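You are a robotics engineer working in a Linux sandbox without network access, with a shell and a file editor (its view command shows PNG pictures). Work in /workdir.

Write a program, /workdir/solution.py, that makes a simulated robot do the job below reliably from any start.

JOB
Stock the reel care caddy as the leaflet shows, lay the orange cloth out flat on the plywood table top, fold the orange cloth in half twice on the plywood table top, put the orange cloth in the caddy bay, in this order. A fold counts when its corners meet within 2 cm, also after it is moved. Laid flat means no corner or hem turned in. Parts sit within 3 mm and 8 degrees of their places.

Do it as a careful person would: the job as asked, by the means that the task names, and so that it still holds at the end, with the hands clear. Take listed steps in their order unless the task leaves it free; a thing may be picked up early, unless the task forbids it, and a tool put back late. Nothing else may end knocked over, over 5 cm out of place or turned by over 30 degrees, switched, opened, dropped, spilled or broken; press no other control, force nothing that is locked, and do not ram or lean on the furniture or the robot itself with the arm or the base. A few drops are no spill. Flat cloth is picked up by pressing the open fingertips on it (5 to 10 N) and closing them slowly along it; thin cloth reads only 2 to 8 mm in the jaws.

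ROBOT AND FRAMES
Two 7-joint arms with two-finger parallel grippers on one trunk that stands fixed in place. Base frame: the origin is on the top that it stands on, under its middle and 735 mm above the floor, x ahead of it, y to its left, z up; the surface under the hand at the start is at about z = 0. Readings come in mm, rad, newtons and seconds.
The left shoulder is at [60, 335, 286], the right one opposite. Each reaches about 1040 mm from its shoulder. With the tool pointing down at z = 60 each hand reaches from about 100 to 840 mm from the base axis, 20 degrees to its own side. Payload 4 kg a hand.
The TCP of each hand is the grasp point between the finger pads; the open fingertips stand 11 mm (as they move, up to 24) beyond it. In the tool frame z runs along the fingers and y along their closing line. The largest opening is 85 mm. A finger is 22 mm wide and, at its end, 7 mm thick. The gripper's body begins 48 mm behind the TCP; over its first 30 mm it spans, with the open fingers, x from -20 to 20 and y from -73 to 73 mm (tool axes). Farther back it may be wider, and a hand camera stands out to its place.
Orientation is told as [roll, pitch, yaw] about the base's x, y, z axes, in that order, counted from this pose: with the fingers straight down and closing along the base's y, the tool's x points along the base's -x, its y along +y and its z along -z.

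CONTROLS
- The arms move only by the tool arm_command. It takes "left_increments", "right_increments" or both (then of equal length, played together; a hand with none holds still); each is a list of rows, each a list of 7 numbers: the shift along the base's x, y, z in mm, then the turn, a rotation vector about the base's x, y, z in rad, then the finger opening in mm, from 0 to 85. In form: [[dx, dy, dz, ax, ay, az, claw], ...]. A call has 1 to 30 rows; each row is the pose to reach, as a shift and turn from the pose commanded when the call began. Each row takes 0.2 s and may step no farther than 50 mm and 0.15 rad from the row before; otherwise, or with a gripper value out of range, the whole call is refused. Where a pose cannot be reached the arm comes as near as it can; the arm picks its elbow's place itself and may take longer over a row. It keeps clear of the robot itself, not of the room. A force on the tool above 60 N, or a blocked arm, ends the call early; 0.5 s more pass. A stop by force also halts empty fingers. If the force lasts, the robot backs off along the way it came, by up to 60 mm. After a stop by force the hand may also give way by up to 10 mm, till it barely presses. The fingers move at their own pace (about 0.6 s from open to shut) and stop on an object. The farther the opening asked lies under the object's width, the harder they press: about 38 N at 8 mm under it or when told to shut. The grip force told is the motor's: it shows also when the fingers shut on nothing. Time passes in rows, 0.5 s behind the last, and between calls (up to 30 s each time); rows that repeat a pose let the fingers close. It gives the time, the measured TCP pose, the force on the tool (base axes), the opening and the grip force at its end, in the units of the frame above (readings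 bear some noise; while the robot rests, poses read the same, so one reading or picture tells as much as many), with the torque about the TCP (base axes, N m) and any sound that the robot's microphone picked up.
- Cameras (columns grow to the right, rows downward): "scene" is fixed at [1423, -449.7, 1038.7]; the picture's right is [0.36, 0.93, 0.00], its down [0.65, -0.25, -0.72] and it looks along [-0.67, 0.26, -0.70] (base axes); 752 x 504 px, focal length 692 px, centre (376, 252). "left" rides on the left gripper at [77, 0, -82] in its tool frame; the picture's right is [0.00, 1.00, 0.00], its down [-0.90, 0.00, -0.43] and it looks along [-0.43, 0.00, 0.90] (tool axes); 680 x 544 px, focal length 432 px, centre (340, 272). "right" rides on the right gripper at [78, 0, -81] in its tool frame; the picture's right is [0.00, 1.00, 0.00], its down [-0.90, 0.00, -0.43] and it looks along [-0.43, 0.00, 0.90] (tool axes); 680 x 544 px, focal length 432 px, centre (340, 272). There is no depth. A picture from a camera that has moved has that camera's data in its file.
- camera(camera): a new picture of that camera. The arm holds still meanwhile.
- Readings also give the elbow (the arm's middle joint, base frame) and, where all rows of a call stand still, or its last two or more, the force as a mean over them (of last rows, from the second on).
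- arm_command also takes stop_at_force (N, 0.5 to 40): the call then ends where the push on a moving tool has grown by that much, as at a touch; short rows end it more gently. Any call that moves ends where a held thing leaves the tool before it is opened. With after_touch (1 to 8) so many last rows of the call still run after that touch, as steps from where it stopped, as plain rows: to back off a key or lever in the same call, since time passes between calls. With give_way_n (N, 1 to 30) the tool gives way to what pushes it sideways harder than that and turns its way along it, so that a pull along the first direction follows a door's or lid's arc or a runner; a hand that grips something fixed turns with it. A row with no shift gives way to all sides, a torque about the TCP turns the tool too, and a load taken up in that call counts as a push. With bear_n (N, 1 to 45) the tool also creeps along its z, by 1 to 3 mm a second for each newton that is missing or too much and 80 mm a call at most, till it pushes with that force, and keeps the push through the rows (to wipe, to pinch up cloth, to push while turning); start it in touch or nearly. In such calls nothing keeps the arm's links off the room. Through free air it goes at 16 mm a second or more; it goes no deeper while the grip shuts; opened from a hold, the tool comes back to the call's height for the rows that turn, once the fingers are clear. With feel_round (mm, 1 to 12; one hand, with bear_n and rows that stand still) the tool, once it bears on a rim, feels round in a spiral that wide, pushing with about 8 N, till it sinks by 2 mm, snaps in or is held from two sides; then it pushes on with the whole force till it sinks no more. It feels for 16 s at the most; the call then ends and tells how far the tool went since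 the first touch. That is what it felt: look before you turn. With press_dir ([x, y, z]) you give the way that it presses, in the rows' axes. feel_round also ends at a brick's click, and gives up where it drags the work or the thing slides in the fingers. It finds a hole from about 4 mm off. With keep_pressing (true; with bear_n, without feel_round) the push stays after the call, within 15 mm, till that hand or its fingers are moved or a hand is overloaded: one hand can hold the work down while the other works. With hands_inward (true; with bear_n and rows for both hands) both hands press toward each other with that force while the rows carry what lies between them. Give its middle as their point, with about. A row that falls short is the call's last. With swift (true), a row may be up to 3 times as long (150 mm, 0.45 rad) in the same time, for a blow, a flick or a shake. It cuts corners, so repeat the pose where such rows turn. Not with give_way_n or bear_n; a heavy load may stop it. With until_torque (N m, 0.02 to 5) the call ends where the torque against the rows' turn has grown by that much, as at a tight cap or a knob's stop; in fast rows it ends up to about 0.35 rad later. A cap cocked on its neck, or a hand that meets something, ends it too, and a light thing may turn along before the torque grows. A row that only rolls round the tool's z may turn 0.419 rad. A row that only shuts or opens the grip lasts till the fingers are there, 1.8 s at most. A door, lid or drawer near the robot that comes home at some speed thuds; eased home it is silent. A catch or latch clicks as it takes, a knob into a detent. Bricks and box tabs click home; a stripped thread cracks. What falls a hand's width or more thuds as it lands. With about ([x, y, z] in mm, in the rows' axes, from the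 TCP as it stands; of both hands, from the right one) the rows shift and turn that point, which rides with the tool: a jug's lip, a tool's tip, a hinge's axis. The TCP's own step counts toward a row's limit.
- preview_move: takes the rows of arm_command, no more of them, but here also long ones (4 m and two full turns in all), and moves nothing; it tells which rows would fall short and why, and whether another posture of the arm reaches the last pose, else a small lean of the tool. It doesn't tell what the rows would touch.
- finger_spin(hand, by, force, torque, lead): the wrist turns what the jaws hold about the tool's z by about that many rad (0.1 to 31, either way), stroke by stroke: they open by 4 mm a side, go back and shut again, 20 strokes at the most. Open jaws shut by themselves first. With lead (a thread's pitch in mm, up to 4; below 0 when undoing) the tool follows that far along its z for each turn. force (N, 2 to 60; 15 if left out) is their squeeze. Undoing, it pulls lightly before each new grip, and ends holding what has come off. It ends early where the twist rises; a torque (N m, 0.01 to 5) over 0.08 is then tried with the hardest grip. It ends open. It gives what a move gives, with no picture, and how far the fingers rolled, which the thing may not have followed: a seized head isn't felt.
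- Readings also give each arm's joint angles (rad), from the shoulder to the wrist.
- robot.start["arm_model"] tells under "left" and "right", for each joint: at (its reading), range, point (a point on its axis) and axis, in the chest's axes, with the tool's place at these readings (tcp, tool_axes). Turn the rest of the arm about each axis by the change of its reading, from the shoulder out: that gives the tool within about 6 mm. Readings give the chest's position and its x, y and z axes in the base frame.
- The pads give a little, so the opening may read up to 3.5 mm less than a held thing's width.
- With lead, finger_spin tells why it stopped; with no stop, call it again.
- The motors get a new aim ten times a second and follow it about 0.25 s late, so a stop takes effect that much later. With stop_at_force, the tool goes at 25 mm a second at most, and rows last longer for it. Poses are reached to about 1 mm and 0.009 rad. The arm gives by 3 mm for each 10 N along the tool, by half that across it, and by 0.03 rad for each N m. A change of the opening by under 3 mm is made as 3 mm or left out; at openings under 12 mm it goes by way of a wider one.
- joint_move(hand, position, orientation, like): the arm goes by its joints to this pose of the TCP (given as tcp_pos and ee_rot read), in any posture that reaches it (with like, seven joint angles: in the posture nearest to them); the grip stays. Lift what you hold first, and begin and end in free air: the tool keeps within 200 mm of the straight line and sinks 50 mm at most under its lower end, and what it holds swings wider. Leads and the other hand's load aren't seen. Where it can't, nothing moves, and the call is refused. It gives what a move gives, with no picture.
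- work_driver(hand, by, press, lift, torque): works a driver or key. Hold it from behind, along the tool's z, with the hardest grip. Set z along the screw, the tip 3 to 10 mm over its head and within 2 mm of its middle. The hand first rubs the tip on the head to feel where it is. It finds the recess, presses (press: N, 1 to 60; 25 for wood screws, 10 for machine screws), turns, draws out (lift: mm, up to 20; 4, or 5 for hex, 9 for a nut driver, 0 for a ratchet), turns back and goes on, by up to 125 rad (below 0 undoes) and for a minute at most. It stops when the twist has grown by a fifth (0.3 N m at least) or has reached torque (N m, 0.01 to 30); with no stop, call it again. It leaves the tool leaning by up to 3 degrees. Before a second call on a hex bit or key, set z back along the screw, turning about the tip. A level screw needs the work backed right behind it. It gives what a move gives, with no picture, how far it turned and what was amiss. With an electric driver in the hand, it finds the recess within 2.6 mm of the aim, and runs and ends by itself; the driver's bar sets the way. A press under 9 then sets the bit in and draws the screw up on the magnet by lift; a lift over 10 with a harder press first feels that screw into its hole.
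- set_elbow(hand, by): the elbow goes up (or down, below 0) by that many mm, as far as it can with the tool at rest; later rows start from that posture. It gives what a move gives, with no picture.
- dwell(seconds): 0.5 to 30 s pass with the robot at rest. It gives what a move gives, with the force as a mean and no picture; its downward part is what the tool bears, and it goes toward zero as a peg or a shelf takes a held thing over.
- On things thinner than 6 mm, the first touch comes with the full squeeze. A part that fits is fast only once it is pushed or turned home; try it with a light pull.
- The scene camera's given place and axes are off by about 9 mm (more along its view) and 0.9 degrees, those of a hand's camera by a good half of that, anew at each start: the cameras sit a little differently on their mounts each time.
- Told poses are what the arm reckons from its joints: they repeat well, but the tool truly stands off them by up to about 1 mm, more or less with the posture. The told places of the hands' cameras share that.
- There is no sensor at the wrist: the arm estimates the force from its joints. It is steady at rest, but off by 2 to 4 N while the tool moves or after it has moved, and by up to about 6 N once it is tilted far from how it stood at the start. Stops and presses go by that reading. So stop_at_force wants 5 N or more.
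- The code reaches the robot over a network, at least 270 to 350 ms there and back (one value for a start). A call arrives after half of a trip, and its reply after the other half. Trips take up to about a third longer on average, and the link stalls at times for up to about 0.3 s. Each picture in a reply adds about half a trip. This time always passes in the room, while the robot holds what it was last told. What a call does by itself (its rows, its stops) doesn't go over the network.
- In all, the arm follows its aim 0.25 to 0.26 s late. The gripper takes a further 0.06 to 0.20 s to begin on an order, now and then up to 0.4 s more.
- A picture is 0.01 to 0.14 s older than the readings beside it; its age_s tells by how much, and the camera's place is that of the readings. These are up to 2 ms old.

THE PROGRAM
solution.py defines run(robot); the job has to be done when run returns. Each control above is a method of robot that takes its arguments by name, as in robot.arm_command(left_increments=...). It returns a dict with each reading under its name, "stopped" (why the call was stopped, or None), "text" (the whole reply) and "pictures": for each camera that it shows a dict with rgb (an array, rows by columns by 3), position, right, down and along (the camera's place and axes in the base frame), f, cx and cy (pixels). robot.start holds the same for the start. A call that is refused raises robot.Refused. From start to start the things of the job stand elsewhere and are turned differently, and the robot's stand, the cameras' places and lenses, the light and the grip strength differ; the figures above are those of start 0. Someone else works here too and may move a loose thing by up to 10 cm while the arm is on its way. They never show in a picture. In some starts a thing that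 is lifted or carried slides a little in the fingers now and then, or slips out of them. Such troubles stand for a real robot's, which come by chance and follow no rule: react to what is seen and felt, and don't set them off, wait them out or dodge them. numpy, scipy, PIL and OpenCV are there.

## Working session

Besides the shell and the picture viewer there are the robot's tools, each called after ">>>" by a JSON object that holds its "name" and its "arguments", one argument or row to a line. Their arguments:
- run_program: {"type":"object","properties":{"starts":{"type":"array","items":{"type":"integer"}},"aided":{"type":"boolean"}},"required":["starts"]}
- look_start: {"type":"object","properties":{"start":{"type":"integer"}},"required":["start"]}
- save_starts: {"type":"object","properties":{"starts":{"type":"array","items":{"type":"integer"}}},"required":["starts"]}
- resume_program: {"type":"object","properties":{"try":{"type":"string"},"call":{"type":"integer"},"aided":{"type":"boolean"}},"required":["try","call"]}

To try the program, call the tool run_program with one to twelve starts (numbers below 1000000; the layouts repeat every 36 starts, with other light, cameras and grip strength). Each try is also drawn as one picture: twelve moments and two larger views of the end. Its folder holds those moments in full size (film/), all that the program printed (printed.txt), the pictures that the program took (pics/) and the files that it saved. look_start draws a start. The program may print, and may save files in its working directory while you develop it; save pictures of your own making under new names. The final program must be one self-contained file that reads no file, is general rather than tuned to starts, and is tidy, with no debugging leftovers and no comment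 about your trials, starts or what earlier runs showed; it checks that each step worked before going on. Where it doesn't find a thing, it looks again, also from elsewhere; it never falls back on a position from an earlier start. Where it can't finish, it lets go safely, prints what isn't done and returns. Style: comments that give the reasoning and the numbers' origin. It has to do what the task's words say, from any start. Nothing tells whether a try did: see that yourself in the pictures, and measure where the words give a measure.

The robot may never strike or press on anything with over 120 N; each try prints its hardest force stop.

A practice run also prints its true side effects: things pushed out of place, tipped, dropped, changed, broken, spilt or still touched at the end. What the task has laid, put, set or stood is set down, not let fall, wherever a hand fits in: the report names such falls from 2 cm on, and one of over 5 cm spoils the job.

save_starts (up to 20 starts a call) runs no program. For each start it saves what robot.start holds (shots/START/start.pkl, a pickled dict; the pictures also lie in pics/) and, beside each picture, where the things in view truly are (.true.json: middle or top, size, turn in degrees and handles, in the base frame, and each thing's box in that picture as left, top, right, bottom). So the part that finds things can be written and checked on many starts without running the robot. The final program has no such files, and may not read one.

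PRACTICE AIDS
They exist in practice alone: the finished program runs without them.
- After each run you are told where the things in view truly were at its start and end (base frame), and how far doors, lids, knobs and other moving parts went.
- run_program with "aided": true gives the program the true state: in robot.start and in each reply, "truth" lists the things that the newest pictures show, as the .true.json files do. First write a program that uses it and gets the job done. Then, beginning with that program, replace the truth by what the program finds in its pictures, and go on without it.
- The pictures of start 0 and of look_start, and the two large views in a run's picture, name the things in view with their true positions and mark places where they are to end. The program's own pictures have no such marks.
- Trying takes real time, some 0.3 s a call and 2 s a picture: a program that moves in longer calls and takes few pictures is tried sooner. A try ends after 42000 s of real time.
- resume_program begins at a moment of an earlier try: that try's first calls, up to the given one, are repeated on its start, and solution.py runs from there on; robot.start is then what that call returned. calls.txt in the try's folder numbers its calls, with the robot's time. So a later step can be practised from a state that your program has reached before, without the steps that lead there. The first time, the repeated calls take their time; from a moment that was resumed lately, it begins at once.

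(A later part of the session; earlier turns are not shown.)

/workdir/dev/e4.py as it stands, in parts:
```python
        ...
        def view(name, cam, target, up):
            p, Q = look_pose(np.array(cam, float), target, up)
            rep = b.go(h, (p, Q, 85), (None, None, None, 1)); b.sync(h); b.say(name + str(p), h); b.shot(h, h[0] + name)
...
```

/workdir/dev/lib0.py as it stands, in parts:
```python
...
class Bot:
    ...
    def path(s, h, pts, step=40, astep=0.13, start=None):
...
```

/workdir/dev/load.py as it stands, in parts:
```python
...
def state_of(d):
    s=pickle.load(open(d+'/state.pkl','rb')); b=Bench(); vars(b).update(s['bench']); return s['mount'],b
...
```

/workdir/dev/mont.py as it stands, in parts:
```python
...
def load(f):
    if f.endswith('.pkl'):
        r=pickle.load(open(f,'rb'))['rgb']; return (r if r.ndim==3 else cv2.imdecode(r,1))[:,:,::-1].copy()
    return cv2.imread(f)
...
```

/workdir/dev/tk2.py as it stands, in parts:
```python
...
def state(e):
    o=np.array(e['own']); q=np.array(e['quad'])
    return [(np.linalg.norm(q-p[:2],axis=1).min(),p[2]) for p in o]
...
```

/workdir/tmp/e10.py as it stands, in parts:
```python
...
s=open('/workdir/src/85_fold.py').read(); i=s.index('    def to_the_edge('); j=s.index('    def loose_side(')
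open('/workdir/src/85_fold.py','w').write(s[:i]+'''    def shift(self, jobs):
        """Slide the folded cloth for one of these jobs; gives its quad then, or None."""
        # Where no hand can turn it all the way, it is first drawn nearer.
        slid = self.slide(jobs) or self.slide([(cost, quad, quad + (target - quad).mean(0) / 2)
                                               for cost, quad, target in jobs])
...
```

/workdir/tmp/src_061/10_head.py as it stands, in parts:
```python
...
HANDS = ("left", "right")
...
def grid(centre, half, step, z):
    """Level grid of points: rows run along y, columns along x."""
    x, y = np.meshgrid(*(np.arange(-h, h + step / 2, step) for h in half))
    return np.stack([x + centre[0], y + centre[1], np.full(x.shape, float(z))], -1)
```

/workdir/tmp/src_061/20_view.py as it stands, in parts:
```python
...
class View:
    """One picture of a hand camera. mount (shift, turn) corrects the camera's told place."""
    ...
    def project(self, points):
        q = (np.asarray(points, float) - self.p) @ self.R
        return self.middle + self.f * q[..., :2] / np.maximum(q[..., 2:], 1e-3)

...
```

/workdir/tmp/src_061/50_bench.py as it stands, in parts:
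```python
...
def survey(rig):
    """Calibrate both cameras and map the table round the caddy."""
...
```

>>> {"name": "run_program", "arguments": {
  "starts": [68,69,70,71,72,73,74,75,76,77,78,79],
  "aided": false
}}

```text
start 68: the program ran to its end; ended at 1722 s after 666 calls; force stops 0; side effects: none; picture: runs/061_start68/film.png
truly, at the start (base frame, mm): grease jar middle [515.0, -77.0, 32.0], turned 42.0 degrees; polish jar middle [375.0, -77.0, 36.0], turned -42.0 degrees; cleaner bottle middle [445.0, -80.0, 52.0], turned 0.0 degrees; reel oil bottle middle [540.0, 8.0, 49.0], turned 57.0 degrees; swab tube middle [413.0, 6.0, 49.0], turned -19.0 degrees; wax stick middle [350.0, 3.0, 40.0], turned -57.0 degrees; graphite tube middle [477.0, 10.0, 46.0], turned 19.0 degrees; orange cloth middle [867.0, 72.0, 23.0], its own corners [[801.0, -4.0, 14.0], [881.0, 47.0, 1.0], [918.0, 10.0, 3.0], [767.0, 167.0, 1.0]], 26% lying open; plywood table top top [445.0, -2.0, 0.0], turned 0.0 degrees; caddy bay top [445.0, -28.0, 8.0], turned 0.0 degrees; caddy leaflet middle [472.0, 257.0, 133.0], turned 0.0 degrees; reel care caddy middle [445.0, -2.0, 14.0], turned 0.0 degrees
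truly, at the end (base frame, mm): grease jar middle [337.0, 106.0, 32.0], turned 42.0 degrees; polish jar middle [386.0, 106.0, 36.0], turned -40.0 degrees; cleaner bottle middle [430.0, 105.0, 52.0], turned -1.0 degrees; reel oil bottle middle [470.0, 105.0, 49.0], turned 57.0 degrees; swab tube middle [505.0, 105.0, 49.0], turned -19.0 degrees; wax stick middle [537.0, 105.0, 40.0], turned -58.0 degrees; graphite tube middle [565.0, 105.0, 46.0], turned 17.0 degrees; orange cloth middle [779.0, -48.0, 3.0], its own corners [[622.0, 110.0, 3.0], [625.0, -202.0, 1.0], [874.0, -201.0, 1.0], [928.0, 76.0, 30.0]], 92% lying open; plywood table top top [445.0, -2.0, 0.0], turned 0.0 degrees; caddy bay top [445.0, -28.0, 8.0], turned 0.0 degrees; caddy leaflet middle [472.0, 257.0, 133.0], turned 0.0 degrees
Not done: laying the cloth flat, its first fold, its second fold, putting it in the bay (no attempt has passed its checks in time)

start 69: the program ran to its end; ended at 1110 s after 420 calls; force stops 0; side effects: none; picture: runs/061_start69/film.png
truly, at the start (base frame, mm): grease jar middle [274.0, -312.0, 32.0], turned -3.0 degrees; polish jar middle [175.0, -214.0, 36.0], turned -87.0 degrees; cleaner bottle middle [223.0, -265.0, 52.0], turned -45.0 degrees; reel oil bottle middle [352.0, -270.0, 49.0], turned 12.0 degrees; swab tube middle [261.0, -182.0, 49.0], turned -64.0 degrees; wax stick middle [214.0, -139.0, 40.0], turned -102.0 degrees; graphite tube middle [309.0, -224.0, 46.0], turned -26.0 degrees; orange cloth middle [649.0, -482.0, 20.0], its own corners [[540.0, -499.0, 15.0], [634.0, -507.0, 1.0], [687.0, -574.0, 44.0], [696.0, -367.0, 1.0]], 31% lying open; plywood table top top [278.0, -210.0, 0.0], turned -45.0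 degrees; caddy bay top [260.0, -228.0, 8.0], turned -45.0 degrees; caddy leaflet middle [479.0, -28.0, 133.0], turned -45.0 degrees; reel care caddy middle [278.0, -210.0, 14.0], turned -45.0 degrees
truly, at the end (base frame, mm): grease jar middle [279.0, -57.0, 32.0], turned -3.0 degrees; polish jar middle [313.0, -91.0, 36.0], turned -83.0 degrees; cleaner bottle middle [344.0, -123.0, 52.0], turned -45.0 degrees; reel oil bottle middle [372.0, -150.0, 49.0], turned 12.0 degrees; swab tube middle [397.0, -175.0, 49.0], turned -64.0 degrees; wax stick middle [419.0, -198.0, 40.0], turned -102.0 degrees; graphite tube middle [439.0, -218.0, 46.0], turned -27.0 degrees; orange cloth middle [271.0, -233.0, 12.0], its own corners [[374.0, -238.0, 15.0], [375.0, -237.0, 9.0], [378.0, -234.0, 12.0], [376.0, -236.0, 13.0]], 26% lying open; plywood table top top [278.0, -210.0, 0.0], turned -45.0 degrees; caddy bay top [260.0, -228.0, 8.0], turned -45.0 degrees

start 70: the program ran to its end; ended at 1861 s after 701 calls; force stops 0; side effects: none; picture: runs/061_start70/film.png
truly, at the start (base frame, mm): grease jar middle [515.0, -77.0, 32.0], turned 42.0 degrees; polish jar middle [375.0, -77.0, 36.0], turned -42.0 degrees; cleaner bottle middle [445.0, -80.0, 52.0], turned 0.0 degrees; reel oil bottle middle [540.0, 8.0, 49.0], turned 57.0 degrees; swab tube middle [413.0, 6.0, 49.0], turned -19.0 degrees; wax stick middle [350.0, 3.0, 40.0], turned -57.0 degrees; graphite tube middle [477.0, 10.0, 46.0], turned 19.0 degrees; orange cloth middle [891.0, -26.0, 23.0], its own corners [[812.0, -93.0, 6.0], [902.0, -53.0, 1.0], [958.0, -106.0, 2.0], [838.0, 85.0, 1.0]], 22% lying open; plywood table top top [445.0, -2.0, 0.0], turned 0.0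 degrees; caddy bay top [445.0, -28.0, 8.0], turned 0.0 degrees; caddy leaflet middle [463.0, 273.0, 133.0], turned -2.0 degrees; reel care caddy middle [445.0, -2.0, 14.0], turned 0.0 degrees
truly, at the end (base frame, mm): grease jar middle [338.0, 106.0, 32.0], turned 42.0 degrees; polish jar middle [385.0, 106.0, 36.0], turned -40.0 degrees; cleaner bottle middle [430.0, 106.0, 52.0], turned 0.0 degrees; reel oil bottle middle [469.0, 106.0, 49.0], turned 57.0 degrees; swab tube middle [504.0, 106.0, 49.0], turned -20.0 degrees; wax stick middle [536.0, 106.0, 40.0], turned -58.0 degrees; graphite tube middle [564.0, 106.0, 46.0], turned 18.0 degrees; orange cloth middle [341.0, -340.0, 5.0], its own corners [[420.0, -402.0, 1.0], [417.0, -415.0, 5.0], [414.0, -422.0, 6.0], [406.0, -422.0, 6.0]], 27% lying open; plywood table top top [445.0, -2.0, 0.0], turned 0.0 degrees; caddy bay top [445.0, -28.0, 8.0], turned 0.0 degrees; caddy leaflet middle [463.0, 273.0, 133.0], turned -2.0 degrees
Not done: laying the cloth flat, its first fold, its second fold, putting it in the bay (no attempt has passed its checks in time)

start 71: the program ran to its end; ended at 1677 s after 635 calls; force stops 0; side effects: none; picture: runs/061_start71/film.png
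truly, at the start (base frame, mm): grease jar middle [515.0, -77.0, 32.0], turned 42.0 degrees; polish jar middle [375.0, -77.0, 36.0], turned -42.0 degrees; cleaner bottle middle [445.0, -80.0, 52.0], turned 0.0 degrees; reel oil bottle middle [540.0, 8.0, 49.0], turned 57.0 degrees; swab tube middle [413.0, 6.0, 49.0], turned -19.0 degrees; wax stick middle [350.0, 3.0, 40.0], turned -57.0 degrees; graphite tube middle [477.0, 10.0, 46.0], turned 19.0 degrees; orange cloth middle [889.0, -7.0, 22.0], its own corners [[831.0, -82.0, 12.0], [896.0, -31.0, 1.0], [964.0, -53.0, 1.0], [817.0, 70.0, 1.0]], 23% lying open; plywood table top top [445.0, -2.0, 0.0], turned 0.0 degrees; caddy bay top [445.0, -28.0, 8.0], turned 0.0 degrees; caddy leaflet middle [451.0, 270.0, 133.0], turned -2.0 degrees; reel care caddy middle [445.0, -2.0, 14.0], turned 0.0 degrees
truly, at the end (base frame, mm): grease jar middle [339.0, 104.0, 32.0], turned 40.0 degrees; polish jar middle [387.0, 103.0, 36.0], turned -43.0 degrees; cleaner bottle middle [430.0, 103.0, 52.0], turned -1.0 degrees; reel oil bottle middle [470.0, 102.0, 49.0], turned 56.0 degrees; swab tube middle [506.0, 102.0, 49.0], turned -20.0 degrees; wax stick middle [537.0, 101.0, 40.0], turned -58.0 degrees; graphite tube middle [565.0, 101.0, 46.0], turned 18.0 degrees; orange cloth middle [780.0, -119.0, 5.0], its own corners [[888.0, -309.0, 4.0], [612.0, -208.0, 1.0], [740.0, 13.0, 5.0], [924.0, -15.0, 1.0]], 82% lying open; plywood table top top [445.0, -2.0, 0.0], turned 0.0 degrees; caddy bay top [444.0, -31.0, 8.0], turned -1.0 degrees; caddy leaflet middle [451.0, 270.0, 133.0], turned -2.0 degrees
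Not done: laying the cloth flat, its first fold, its second fold, putting it in the bay (no attempt has passed its checks in time)

start 72: the program ran to its end; ended at 1879 s after 718 calls; force stops 0; side effects: none; picture: runs/061_start72/film.png
truly, at the start (base frame, mm): grease jar middle [515.0, -77.0, 32.0], turned 42.0 degrees; polish jar middle [375.0, -77.0, 36.0], turned -42.0 degrees; cleaner bottle middle [445.0, -80.0, 52.0], turned 0.0 degrees; reel oil bottle middle [540.0, 8.0, 49.0], turned 57.0 degrees; swab tube middle [413.0, 6.0, 49.0], turned -19.0 degrees; wax stick middle [350.0, 3.0, 40.0], turned -57.0 degrees; graphite tube middle [477.0, 10.0, 46.0], turned 19.0 degrees; orange cloth middle [895.0, 69.0, 21.0], its own corners [[830.0, -16.0, 7.0], [904.0, 41.0, 1.0], [997.0, -5.0, 10.0], [840.0, 196.0, 1.0]], 29% lying open; plywood table top top [445.0, -2.0, 0.0], turned 0.0 degrees; caddy bay top [445.0, -28.0, 8.0], turned 0.0 degrees; caddy leaflet middle [418.0, 261.0, 133.0], turned 0.0 degrees; reel care caddy middle [445.0, -2.0, 14.0], turned 0.0 degrees
truly, at the end (base frame, mm): grease jar middle [338.0, 106.0, 32.0], turned 40.0 degrees; polish jar middle [385.0, 105.0, 36.0], turned -42.0 degrees; cleaner bottle middle [430.0, 106.0, 52.0], turned 0.0 degrees; reel oil bottle middle [470.0, 106.0, 49.0], turned 57.0 degrees; swab tube middle [505.0, 107.0, 49.0], turned -19.0 degrees; wax stick middle [536.0, 106.0, 40.0], turned 12.0 degrees; graphite tube middle [565.0, 105.0, 46.0], turned 12.0 degrees; orange cloth middle [666.0, -64.0, 9.0], its own corners [[632.0, -210.0, 6.0], [629.0, -208.0, 3.0], [593.0, 39.0, 21.0], [781.0, 14.0, 1.0]], 37% lying open; plywood table top top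 [445.0, -2.0, 0.0], turned 0.0 degrees; caddy bay top [445.0, -28.0, 8.0], turned 0.0 degrees; caddy leaflet middle [418.0, 261.0, 133.0], turned -1.0 degrees
Not done: laying the cloth flat, its first fold, its second fold, putting it in the bay (no attempt has passed its checks in time)

start 73: the program ran to its end; ended at 744 s after 285 calls; force stops 0; side effects: none; picture: runs/061_start73/film.png
truly, at the start (base frame, mm): grease jar middle [310.0, -206.0, 32.0], turned -3.0 degrees; polish jar middle [211.0, -107.0, 36.0], turned -87.0 degrees; cleaner bottle middle [258.0, -159.0, 52.0], turned -45.0 degrees; reel oil bottle middle [388.0, -164.0, 49.0], turned 12.0 degrees; swab tube middle [296.0, -76.0, 49.0], turned -64.0 degrees; wax stick middle [250.0, -33.0, 40.0], turned -102.0 degrees; graphite tube middle [344.0, -118.0, 46.0], turned -26.0 degrees; orange cloth middle [638.0, -416.0, 19.0], its own corners [[525.0, -418.0, 3.0], [619.0, -446.0, 1.0], [632.0, -518.0, 20.0], [703.0, -278.0, 1.0]], 30% lying open; plywood table top top [313.0, -104.0, 0.0], turned -45.0 degrees; caddy bay top [295.0, -122.0, 8.0], turned -45.0 degrees; caddy leaflet middle [479.0, 113.0, 133.0], turned -42.0 degrees; reel care caddy middle [313.0, -104.0, 14.0], turned -45.0 degrees
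truly, at the end (base frame, mm): grease jar middle [314.0, 48.0, 32.0], turned -4.0 degrees; polish jar middle [348.0, 14.0, 36.0], turned -87.0 degrees; cleaner bottle middle [379.0, -17.0, 52.0], turned -45.0 degrees; reel oil bottle middle [407.0, -45.0, 49.0], turned 12.0 degrees; swab tube middle [432.0, -70.0, 49.0], turned -65.0 degrees; wax stick middle [453.0, -93.0, 40.0], turned -102.0 degrees; graphite tube middle [473.0, -113.0, 46.0], turned -26.0 degrees; orange cloth middle [297.0, -131.0, 12.0], its own corners [[300.0, -237.0, 10.0], [296.0, -234.0, 12.0], [294.0, -233.0, 16.0], [304.0, -237.0, 9.0]], 26% lying open; plywood table top top [313.0, -104.0, 0.0], turned -45.0 degrees; caddy bay top [295.0, -123.0, 8.0], turned -45.0 degrees

start 74: the program ran to its end; ended at 947 s after 393 calls; force stops 0; side effects: none; picture: runs/061_start74/film.png
truly, at the start (base frame, mm): grease jar middle [515.0, -77.0, 32.0], turned 42.0 degrees; polish jar middle [375.0, -77.0, 36.0], turned -42.0 degrees; cleaner bottle middle [445.0, -80.0, 52.0], turned 0.0 degrees; reel oil bottle middle [540.0, 8.0, 49.0], turned 57.0 degrees; swab tube middle [413.0, 6.0, 49.0], turned -19.0 degrees; wax stick middle [350.0, 3.0, 40.0], turned -57.0 degrees; graphite tube middle [477.0, 10.0, 46.0], turned 19.0 degrees; orange cloth middle [860.0, -2.0, 21.0], its own corners [[811.0, -85.0, 17.0], [878.0, -20.0, 1.0], [944.0, -46.0, 1.0], [778.0, 64.0, 1.0]], 25% lying open; plywood table top top [445.0, -2.0, 0.0], turned 0.0 degrees; caddy bay top [445.0, -28.0, 8.0], turned 0.0 degrees; caddy leaflet middle [477.0, 276.0, 133.0], turned 0.0 degrees; reel care caddy middle [445.0, -2.0, 14.0], turned 0.0 degrees
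truly, at the end (base frame, mm): grease jar middle [338.0, 107.0, 32.0], turned 42.0 degrees; polish jar middle [386.0, 106.0, 36.0], turned -42.0 degrees; cleaner bottle middle [430.0, 107.0, 52.0], turned 79.0 degrees; reel oil bottle middle [470.0, 107.0, 49.0], turned 57.0 degrees; swab tube middle [505.0, 106.0, 49.0], turned -19.0 degrees; wax stick middle [537.0, 106.0, 40.0], turned -56.0 degrees; graphite tube middle [564.0, 106.0, 46.0], turned 20.0 degrees; orange cloth middle [462.0, -25.0, 14.0], its own corners [[532.0, 43.0, 15.0], [536.0, 49.0, 10.0], [542.0, 45.0, 9.0], [540.0, 24.0, 9.0]], 26% lying open; plywood table top top [445.0, -2.0, 0.0], turned 0.0 degrees; caddy bay top [445.0, -28.0, 8.0], turned 0.0 degrees; caddy leaflet middle [477.0, 276.0, 133.0], turned 0.0 degrees

start 75: the program ran to its end; ended at 1497 s after 577 calls; force stops 0; side effects: none; picture: runs/061_start75/film.png
truly, at the start (base frame, mm): grease jar middle [515.0, -77.0, 32.0], turned 42.0 degrees; polish jar middle [375.0, -77.0, 36.0], turned -42.0 degrees; cleaner bottle middle [445.0, -80.0, 52.0], turned 0.0 degrees; reel oil bottle middle [540.0, 8.0, 49.0], turned 57.0 degrees; swab tube middle [413.0, 6.0, 49.0], turned -19.0 degrees; wax stick middle [350.0, 3.0, 40.0], turned -57.0 degrees; graphite tube middle [477.0, 10.0, 46.0], turned 19.0 degrees; orange cloth middle [885.0, 43.0, 22.0], its own corners [[837.0, -48.0, 8.0], [886.0, 22.0, 1.0], [945.0, 14.0, 1.0], [793.0, 123.0, 1.0]], 24% lying open; plywood table top top [445.0, -2.0, 0.0], turned 0.0 degrees; caddy bay top [445.0, -28.0, 8.0], turned 0.0 degrees; caddy leaflet middle [464.0, 256.0, 133.0], turned 0.0 degrees; reel care caddy middle [445.0, -2.0,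 14.0], turned 0.0 degrees
truly, at the end (base frame, mm): grease jar middle [338.0, 107.0, 32.0], turned 40.0 degrees; polish jar middle [385.0, 107.0, 36.0], turned -42.0 degrees; cleaner bottle middle [429.0, 107.0, 52.0], turned -11.0 degrees; reel oil bottle middle [469.0, 107.0, 49.0], turned 72.0 degrees; swab tube middle [505.0, 107.0, 49.0], turned -19.0 degrees; wax stick middle [536.0, 107.0, 40.0], turned -57.0 degrees; graphite tube middle [564.0, 107.0, 46.0], turned 18.0 degrees; orange cloth middle [461.0, -32.0, 13.0], its own corners [[539.0, -102.0, 13.0], [526.0, -105.0, 24.0], [538.0, -103.0, 24.0], [532.0, -98.0, 20.0]], 27% lying open; plywood table top top [445.0, -2.0, 0.0], turned 0.0 degrees; caddy bay top [445.0, -28.0, 8.0], turned 0.0 degrees; caddy leaflet middle [464.0, 256.0, 133.0], turned 0.0 degrees

start 76: the program ran to its end; ended at 959 s after 386 calls; force stops 0; side effects: none; picture: runs/061_start76/film.png
truly, at the start (base frame, mm): grease jar middle [515.0, -77.0, 32.0], turned 42.0 degrees; polish jar middle [375.0, -77.0, 36.0], turned -42.0 degrees; cleaner bottle middle [445.0, -80.0, 52.0], turned 0.0 degrees; reel oil bottle middle [540.0, 8.0, 49.0], turned 57.0 degrees; swab tube middle [413.0, 6.0, 49.0], turned -19.0 degrees; wax stick middle [350.0, 3.0, 40.0], turned -57.0 degrees; graphite tube middle [477.0, 10.0, 46.0], turned 19.0 degrees; orange cloth middle [906.0, 44.0, 20.0], its own corners [[852.0, -45.0, 8.0], [923.0, 16.0, 1.0], [984.0, -21.0, 1.0], [855.0, 149.0, 1.0]], 24% lying open; plywood table top top [445.0, -2.0, 0.0], turned 0.0 degrees; caddy bay top [445.0, -28.0, 8.0], turned 0.0 degrees; caddy leaflet middle [485.0, 263.0, 133.0], turned -4.0 degrees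; reel care caddy middle [445.0, -2.0, 14.0], turned 0.0 degrees
truly, at the end (base frame, mm): grease jar middle [337.0, 105.0, 32.0], turned 42.0 degrees; polish jar middle [386.0, 105.0, 36.0], turned -42.0 degrees; cleaner bottle middle [430.0, 106.0, 52.0], turned 0.0 degrees; reel oil bottle middle [470.0, 104.0, 49.0], turned 56.0 degrees; swab tube middle [505.0, 105.0, 49.0], turned -18.0 degrees; wax stick middle [537.0, 104.0, 40.0], turned -57.0 degrees; graphite tube middle [564.0, 105.0, 46.0], turned 19.0 degrees; orange cloth middle [460.0, -34.0, 12.0], its own corners [[537.0, -100.0, 17.0], [535.0, -104.0, 9.0], [539.0, -103.0, 10.0], [538.0, -106.0, 10.0]], 26% lying open; plywood table top top [445.0, -2.0, 0.0], turned 0.0 degrees; caddy bay top [445.0, -29.0, 8.0], turned 0.0 degrees; caddy leaflet middle [485.0, 263.0, 133.0], turned -4.0 degrees

start 77: the program ran to its end; ended at 1150 s after 434 calls; force stops 0; side effects: none; picture: runs/061_start77/film.png
truly, at the start (base frame, mm): grease jar middle [465.0, -77.0, 32.0], turned 42.0 degrees; polish jar middle [325.0, -77.0, 36.0], turned -42.0 degrees; cleaner bottle middle [395.0, -80.0, 52.0], turned 0.0 degrees; reel oil bottle middle [490.0, 8.0, 49.0], turned 57.0 degrees; swab tube middle [363.0, 6.0, 49.0], turned -19.0 degrees; wax stick middle [300.0, 3.0, 40.0], turned -57.0 degrees; graphite tube middle [427.0, 10.0, 46.0], turned 19.0 degrees; orange cloth middle [814.0, 4.0, 20.0], its own corners [[729.0, -65.0, 2.0], [802.0, -36.0, 1.0], [938.0, -69.0, 25.0], [774.0, 142.0, 1.0]], 33% lying open; plywood table top top [395.0, -2.0, 0.0], turned 0.0 degrees; caddy bay top [395.0, -28.0, 8.0], turned 0.0 degrees; caddy leaflet middle [419.0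, 267.0, 133.0], turned 3.0 degrees; reel care caddy middle [395.0, -2.0, 14.0], turned 0.0 degrees
truly, at the end (base frame, mm): grease jar middle [289.0, 111.0, 32.0], turned 40.0 degrees; polish jar middle [337.0, 109.0, 36.0], turned -43.0 degrees; cleaner bottle middle [381.0, 107.0, 52.0], turned -1.0 degrees; reel oil bottle middle [421.0, 106.0, 49.0], turned 54.0 degrees; swab tube middle [456.0, 106.0, 49.0], turned -21.0 degrees; wax stick middle [486.0, 103.0, 40.0], turned -58.0 degrees; graphite tube middle [516.0, 103.0, 46.0], turned 17.0 degrees; orange cloth middle [398.0, -29.0, 13.0], its own corners [[477.0, -102.0, 9.0], [466.0, -106.0, 19.0], [468.0, -104.0, 19.0], [467.0, -103.0, 21.0]], 26% lying open; plywood table top top [395.0, -2.0, 0.0], turned 0.0 degrees; caddy bay top [392.0, -27.0, 8.0], turned -2.0 degrees; caddy leaflet middle [419.0, 266.0, 133.0], turned 2.0 degrees

start 78: the program ran to its end; ended at 1532 s after 564 calls; force stops 0; side effects: none; picture: runs/061_start78/film.png
truly, at the start (base frame, mm): grease jar middle [515.0, -77.0, 32.0], turned 42.0 degrees; polish jar middle [375.0, -77.0, 36.0], turned -42.0 degrees; cleaner bottle middle [445.0, -80.0, 52.0], turned 0.0 degrees; reel oil bottle middle [540.0, 8.0, 49.0], turned 57.0 degrees; swab tube middle [413.0, 6.0, 49.0], turned -19.0 degrees; wax stick middle [350.0, 3.0, 40.0], turned -57.0 degrees; graphite tube middle [477.0, 10.0, 46.0], turned 19.0 degrees; orange cloth middle [926.0, 34.0, 25.0], its own corners [[885.0, -52.0, 20.0], [950.0, -12.0, 3.0], [981.0, -16.0, 15.0], [807.0, 85.0, 1.0]], 24% lying open; plywood table top top [445.0, -2.0, 0.0], turned 0.0 degrees; caddy bay top [445.0, -28.0, 8.0], turned 0.0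 degrees; caddy leaflet middle [471.0, 262.0, 133.0], turned -5.0 degrees; reel care caddy middle [445.0, -2.0, 14.0], turned 0.0 degrees
truly, at the end (base frame, mm): grease jar middle [336.0, 106.0, 32.0], turned 42.0 degrees; polish jar middle [383.0, 106.0, 36.0], turned -42.0 degrees; cleaner bottle middle [428.0, 107.0, 52.0], turned 0.0 degrees; reel oil bottle middle [468.0, 106.0, 49.0], turned 57.0 degrees; swab tube middle [503.0, 106.0, 49.0], turned -15.0 degrees; wax stick middle [535.0, 107.0, 40.0], turned -57.0 degrees; graphite tube middle [562.0, 105.0, 46.0], turned 19.0 degrees; orange cloth middle [801.0, -70.0, 5.0], its own corners [[689.0, -9.0, 24.0], [898.0, 14.0, 7.0], [951.0, -224.0, 3.0], [669.0, -194.0, 31.0]], 79% lying open; plywood table top top [445.0, -2.0, 0.0], turned 0.0 degrees; caddy bay top [443.0, -28.0, 8.0], turned 0.0 degrees; caddy leaflet middle [471.0, 262.0, 133.0], turned -5.0 degrees
Not done: laying the cloth flat, its first fold, its second fold, putting it in the bay (no attempt has passed its checks in time)

start 79: the program ran to its end; ended at 1792 s after 701 calls; force stops 0; side effects: none; picture: runs/061_start79/film.png
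truly, at the start (base frame, mm): grease jar middle [515.0, -77.0, 32.0], turned 42.0 degrees; polish jar middle [375.0, -77.0, 36.0], turned -42.0 degrees; cleaner bottle middle [445.0, -80.0, 52.0], turned 0.0 degrees; reel oil bottle middle [540.0, 8.0, 49.0], turned 57.0 degrees; swab tube middle [413.0, 6.0, 49.0], turned -19.0 degrees; wax stick middle [350.0, 3.0, 40.0], turned -57.0 degrees; graphite tube middle [477.0, 10.0, 46.0], turned 19.0 degrees; orange cloth middle [891.0, -31.0, 21.0], its own corners [[849.0, -123.0, 8.0], [891.0, -68.0, 1.0], [979.0, -51.0, 28.0], [795.0, 62.0, 1.0]], 30% lying open; plywood table top top [445.0, -2.0, 0.0], turned 0.0 degrees; caddy bay top [445.0, -28.0, 8.0], turned 0.0 degrees; caddy leaflet middle [413.0, 271.0, 133.0], turned -2.0 degrees; reel care caddy middle [445.0, -2.0, 14.0], turned 0.0 degrees
truly, at the end (base frame, mm): grease jar middle [338.0, 106.0, 32.0], turned 37.0 degrees; polish jar middle [385.0, 106.0, 36.0], turned -42.0 degrees; cleaner bottle middle [430.0, 106.0, 52.0], turned 0.0 degrees; reel oil bottle middle [469.0, 106.0, 49.0], turned 57.0 degrees; swab tube middle [505.0, 107.0, 49.0], turned -20.0 degrees; wax stick middle [537.0, 106.0, 40.0], turned -57.0 degrees; graphite tube middle [564.0, 106.0, 46.0], turned 18.0 degrees; orange cloth middle [332.0, -340.0, 4.0], its own corners [[406.0, -415.0, 2.0], [391.0, -392.0, 3.0], [404.0, -407.0, -1.0], [406.0, -417.0, -1.0]], 26% lying open; plywood table top top [445.0, -2.0, 0.0], turned 0.0 degrees; caddy bay top [445.0, -28.0, 8.0], turned 0.0 degrees; caddy leaflet middle [412.0, 268.0, 133.0], turned -4.0 degrees
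Not done: laying the cloth flat, its first fold, its second fold, putting it in the bay (no attempt has passed its checks in time)
```

```bash
cd /workdir; ls runs/061_start68 | head; ls runs/061_start68/pics | head -8; ls runs/061_start68/pics | wc -l; cat runs/061_start68/pics/$(ls runs/061_start68/pics | grep json | tail -1); sed -n 150,175p runs/061_start68/calls.txt; cat dev/mont.py
```

```text
calls.txt
film
film.png
pics
printed.txt
solution.py
000_left.json
000_left.png
000_right.json
000_right.png
000_scene.json
000_scene.png
008_left.json
008_left.png
214
{"position": [714.6, -79.5, 560.0], "right": [0.3635, -0.9316, -0.0024], "down": [-0.9301, -0.3631, 0.0568], "along": [-0.0538, -0.0185, -0.9984], "f": 432.5, "cx": 340.0, "cy": 272.0, "age_s": 0.03}150 338.5 s arm_command
151 339.8 s arm_command
152 343.7 s arm_command
153 348.0 s arm_command
154 349.7 s arm_command
155 353.5 s arm_command
156 354.9 s dwell
157 358.7 s arm_command
158 361.6 s arm_command
159 363.2 s arm_command
160 364.4 s arm_command
161 365.7 s arm_command
162 369.7 s arm_command
163 372.2 s arm_command
164 375.9 s arm_command
165 376.2 s camera
166 383.1 s arm_command
167 384.7 s arm_command
168 386.4 s arm_command
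169 390.2 s arm_command
170 391.9 s arm_command
171 396.2 s arm_command
172 398.6 s arm_command
173 403.7 s arm_command
174 405.0 s dwell
175 408.9 s arm_command
import sys,pickle,cv2,numpy as np,glob
def load(f):
    if f.endswith('.pkl'):
        r=pickle.load(open(f,'rb'))['rgb']; return (r if r.ndim==3 else cv2.imdecode(r,1))[:,:,::-1].copy()
    return cv2.imread(f)
def mont(ims,cols,w=480,out='tmp/v.jpg',labels=None):
    h=int(w*ims[0].shape[0]/ims[0].shape[1]); o=[]
    for k,im in enumerate(ims):
        s=min(w/im.shape[1],h/im.shape[0]); r=cv2.resize(im,None,fx=s,fy=s,interpolation=cv2.INTER_AREA if s<1 else cv2.INTER_CUBIC)
        c=np.zeros((h,w,3),np.uint8); r=r[:h,:w]; c[:r.shape[0],:r.shape[1]]=r
        if labels: cv2.putText(c,labels[k],(4,14),0,0.5,(0,0,0),3); cv2.putText(c,labels[k],(4,14),0,0.5,(255,255,255),1)
        o.append(c)
    while len(o)%cols: o.append(np.zeros((h,w,3),np.uint8))
    cv2.imwrite(out,np.vstack([np.hstack(o[i:i+cols]) for i in range(0,len(o),cols)]),[1,90])
if __name__=='__main__':
    cols=int(sys.argv[1]); w=int(sys.argv[2]); fs=sys.argv[3:]
    mont([load(f) for f in fs],cols,w,labels=[f.replace('runs/','').replace('_start','s').replace('.pkl','').replace('pics/','').replace('.png','') for f in fs])
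```

```bash
cd /workdir; cat > dev/rp.py <<'E'
"""offline replay of the pictures of a final-build run"""
exec(open('/workdir/dev/load.py').read())
import json
def pics_of(d):
    out=[]; calls=[l.split() for l in open(d+'/calls.txt')]; cams=[(int(c[0]),float(c[1])) for c in calls if c[3]=='camera']
    fs=[f for f in sorted(glob.glob(d+'/pics/*.png'),key=lambda f:int(f.split('/')[-1].split('_')[0])) if not f.split('/')[-1].startswith('000')]
    assert len(fs)==len(cams),(len(fs),len(cams))
    return [dict(f=f,n=n,t=t,cam=f.split('_')[-1][:-4]) for f,(n,t) in zip(fs,cams)]
def raw(p):
    j=json.load(open(p['f'][:-4]+'.json')); j['rgb']=cv2.imread(p['f'])[:,:,::-1].copy(); return j
def rebuild(d):
    P=pics_of(d)
    if os.path.exists(d+'/state.pkl'): return (P,*state_of(d))
    it=iter(P)
    class R:
        mount={h:np.zeros(6) for h in HANDS}
        def look(s,h):
            p=next(it); assert p['cam']==h,(p,h); return View(raw(p),s.mount[h])
        def go(s,*a,**k): pass
        wait=go
    G=globals(); keep={k:G[k] for k in ('travel','park','unwind_both')}
    for k in keep: G[k]=lambda *a,**k:None
    r=R(); b=survey(r); G.update(keep)
    pickle.dump(dict(mount=r.mount,bench=vars(b)),open(d+'/state.pkl','wb'))
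    return P,r.mount,b
def top(view,c,half=230,z=2,step=1):
    cells=grid(c,(half,half),step,z); px=view.project(cells).astype(np.float32)
    im=cv2.remap(view.rgb if hasattr(view,'rgb') else view.raw,px[...,0],px[...,1],cv2.INTER_LINEAR)
    return im
E
cat src/20_view.py; cat > tmp/s1.py <<'E'
exec(open('/workdir/dev/rp.py').read())
for d in sys.argv[1:]:
    P,m,b=rebuild(d); print(d,len(P),b.caddy,b.leaflet,b.edge)
E
python3 tmp/s1.py runs/061_start*
```

```text
# ---------------------------------------------------------------------------- pictures

class View:
    """One picture of a hand camera. mount (shift, turn) corrects the camera's told place."""

    def __init__(self, picture, mount):
        self.rgb, self.f = picture["rgb"], picture["f"]
        self.middle = np.array([picture["cx"], picture["cy"]]) - 0.5
        axes = np.column_stack([picture[k] for k in ("right", "down", "along")])
        self.told = np.array(picture["position"], float), Rot.from_matrix(axes).as_matrix()
        self.place(mount)
        # In logarithms, light and colour cast are offsets and drop out of differences.
        self.log = np.log(cv2.GaussianBlur(self.rgb.astype(np.float32), (0, 0), 0.8) + 6)
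        self.grey = self.log.mean(2)
        self.slopes = [cv2.Sobel(self.log, cv2.CV_32F, *order) / 8 for order in ((1, 0), (0, 1))]

    def place(self, mount):
        p, R = self.told
        self.p, self.R = p + R @ mount[:3], R @ Rot.from_rotvec(mount[3:]).as_matrix()
        return self

    def project(self, points):
        q = (np.asarray(points, float) - self.p) @ self.R
        return self.middle + self.f * q[..., :2] / np.maximum(q[..., 2:], 1e-3)

    def on_level(self, pixels, z):
        """Where the rays through these pixels meet the level z."""
        flat = (np.asarray(pixels, float) - self.middle) / self.f
        ray = np.concatenate([flat, np.ones(flat.shape[:-1] + (1,))], -1) @ self.R.T
        return self.p + ray * (z - self.p[2]) / ray[..., 2:]

    def sees(self, pixels):
        """False outside the picture and behind the wide-open fingers and the palm."""
        u, v = pixels[..., 0], pixels[..., 1]
        height, width = self.grey.shape
        side, low = np.abs(u - self.middle[0]) / self.f, (v - self.middle[1]) / self.f
        fingers = (low > 0.07) & (side > 0.24) & (side < 0.43 + low) | (low > 0.58)
        return (u > 3) & (u < width - 4) & (v > 3) & (v < height - 4) & ~fingers

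    def sample(self, image, pixels):
        flat = pixels.reshape(-1, 2).astype(np.float32)
        rows = np.resize(flat, (len(flat) // 1000 + 1, 1000, 2))   # remap wants a table
        out = cv2.remap(image, rows, None, cv2.INTER_LINEAR, borderMode=cv2.BORDER_REPLICATE)
        out = out.reshape((-1,) + image.shape[2:])[:len(flat)]
        return out.reshape(pixels.shape[:-1] + image.shape[2:])

    def tones(self, reference):
        """Red over green, green over blue and brightness, each against a reference colour."""
        r, g, b = cv2.split(self.log - reference.astype(np.float32))
        return cv2.merge([r - g, g - b, (r + g + b) / 3])


runs/061_start68 104 {'left': array([445.75,  -1.98,   0.  ]), 'right': array([444.82,  -2.18,  -0.  ])} (-225.0, np.float64(235.0), np.float64(155.0)) (array([ 915.63, -401.19,    0.  ]), array([-0.,  1.,  0.]))
runs/061_start69 71 {'left': array([ 278.82, -208.76,   -0.78]), 'right': array([ 278.6 , -209.05,   -0.79])} (-225.0, np.float64(220.0), np.float64(160.0)) (array([ 322.12, -815.97,    0.  ]), array([ 0.71,  0.71, -0.  ]))
runs/061_start70 110 {'left': array([444.07,  -1.2 ,   0.  ]), 'right': array([443.94,  -0.83,  -0.  ])} (-225.0, np.float64(225.0), np.float64(165.0)) (array([ 911.46, -399.25,    0.  ]), array([-0.,  1.,  0.]))
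runs/061_start71 84 {'left': array([445.04,  -3.31,  -0.  ]), 'right': array([444.47,  -3.  ,  -0.  ])} (-225.0, np.float64(215.0), np.float64(165.0)) (array([ 897.93, -402.13,    0.  ]), array([-0.,  1.,  0.]))
runs/061_start72 115 {'left': array([444.43,  -1.95,  -0.  ]), 'right': array([444.96,  -1.37,   0.  ])} (np.float64(-255.0), np.float64(180.0), np.float64(155.0)) (array([ 905.16, -400.95,    0.  ]), array([-0.,  1.,  0.]))
runs/061_start73 62 {'left': array([ 313.9 , -103.07,   -0.79]), 'right': array([ 313.29, -103.57,   -0.78])} (np.float64(-265.0), np.float64(170.0), np.float64(160.0)) (array([ 248.6 , -604.28,    0.  ]), array([ 0.71,  0.71, -0.  ]))
runs/061_start74 84 {'left': array([444.17,  -2.65,   0.01]), 'right': array([444.3 ,  -2.28,   0.01])} (-225.0, np.float64(245.0), np.float64(170.0)) (array([ 911.89, -402.27,    0.  ]), array([-0.01,  1.  ,  0.  ]))
runs/061_start75 89 {'left': array([443.93,  -2.23,   0.01]), 'right': array([443.51,  -1.64,   0.  ])} (-225.0, np.float64(230.0), np.float64(145.0)) (array([ 899.28, -401.28,    0.  ]), array([-0.01,  1.  ,  0.  ]))
runs/061_start76 75 {'left': array([443.76,  -2.41,  -0.  ]), 'right': array([444.21,  -2.57,  -0.01])} (-225.0, np.float64(250.0), np.float64(160.0)) (array([ 907.07, -401.73,    0.  ]), array([ 0.,  1., -0.]))
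runs/061_start77 79 {'left': array([393.53,  -2.1 ,  -0.  ]), 'right': array([393.63,  -1.76,  -0.  ])} (-225.0, np.float64(230.0), np.float64(160.0)) (array([ 857.05, -401.21,    0.  ]), array([ 0.,  1., -0.]))
runs/061_start78 64 {'left': array([445.61,  -2.81,   0.  ]), 'right': array([444.91,  -2.6 ,   0.  ])} (-225.0, np.float64(240.0), np.float64(160.0)) (array([ 911.37, -401.86,    0.  ]), array([-0.01,  1.  ,  0.  ]))
runs/061_start79 116 {'left': array([442.78,  -1.41,   0.  ]), 'right': array([444.75,  -1.71,  -0.01])} (np.float64(-255.0), np.float64(180.0), np.float64(160.0)) None
```

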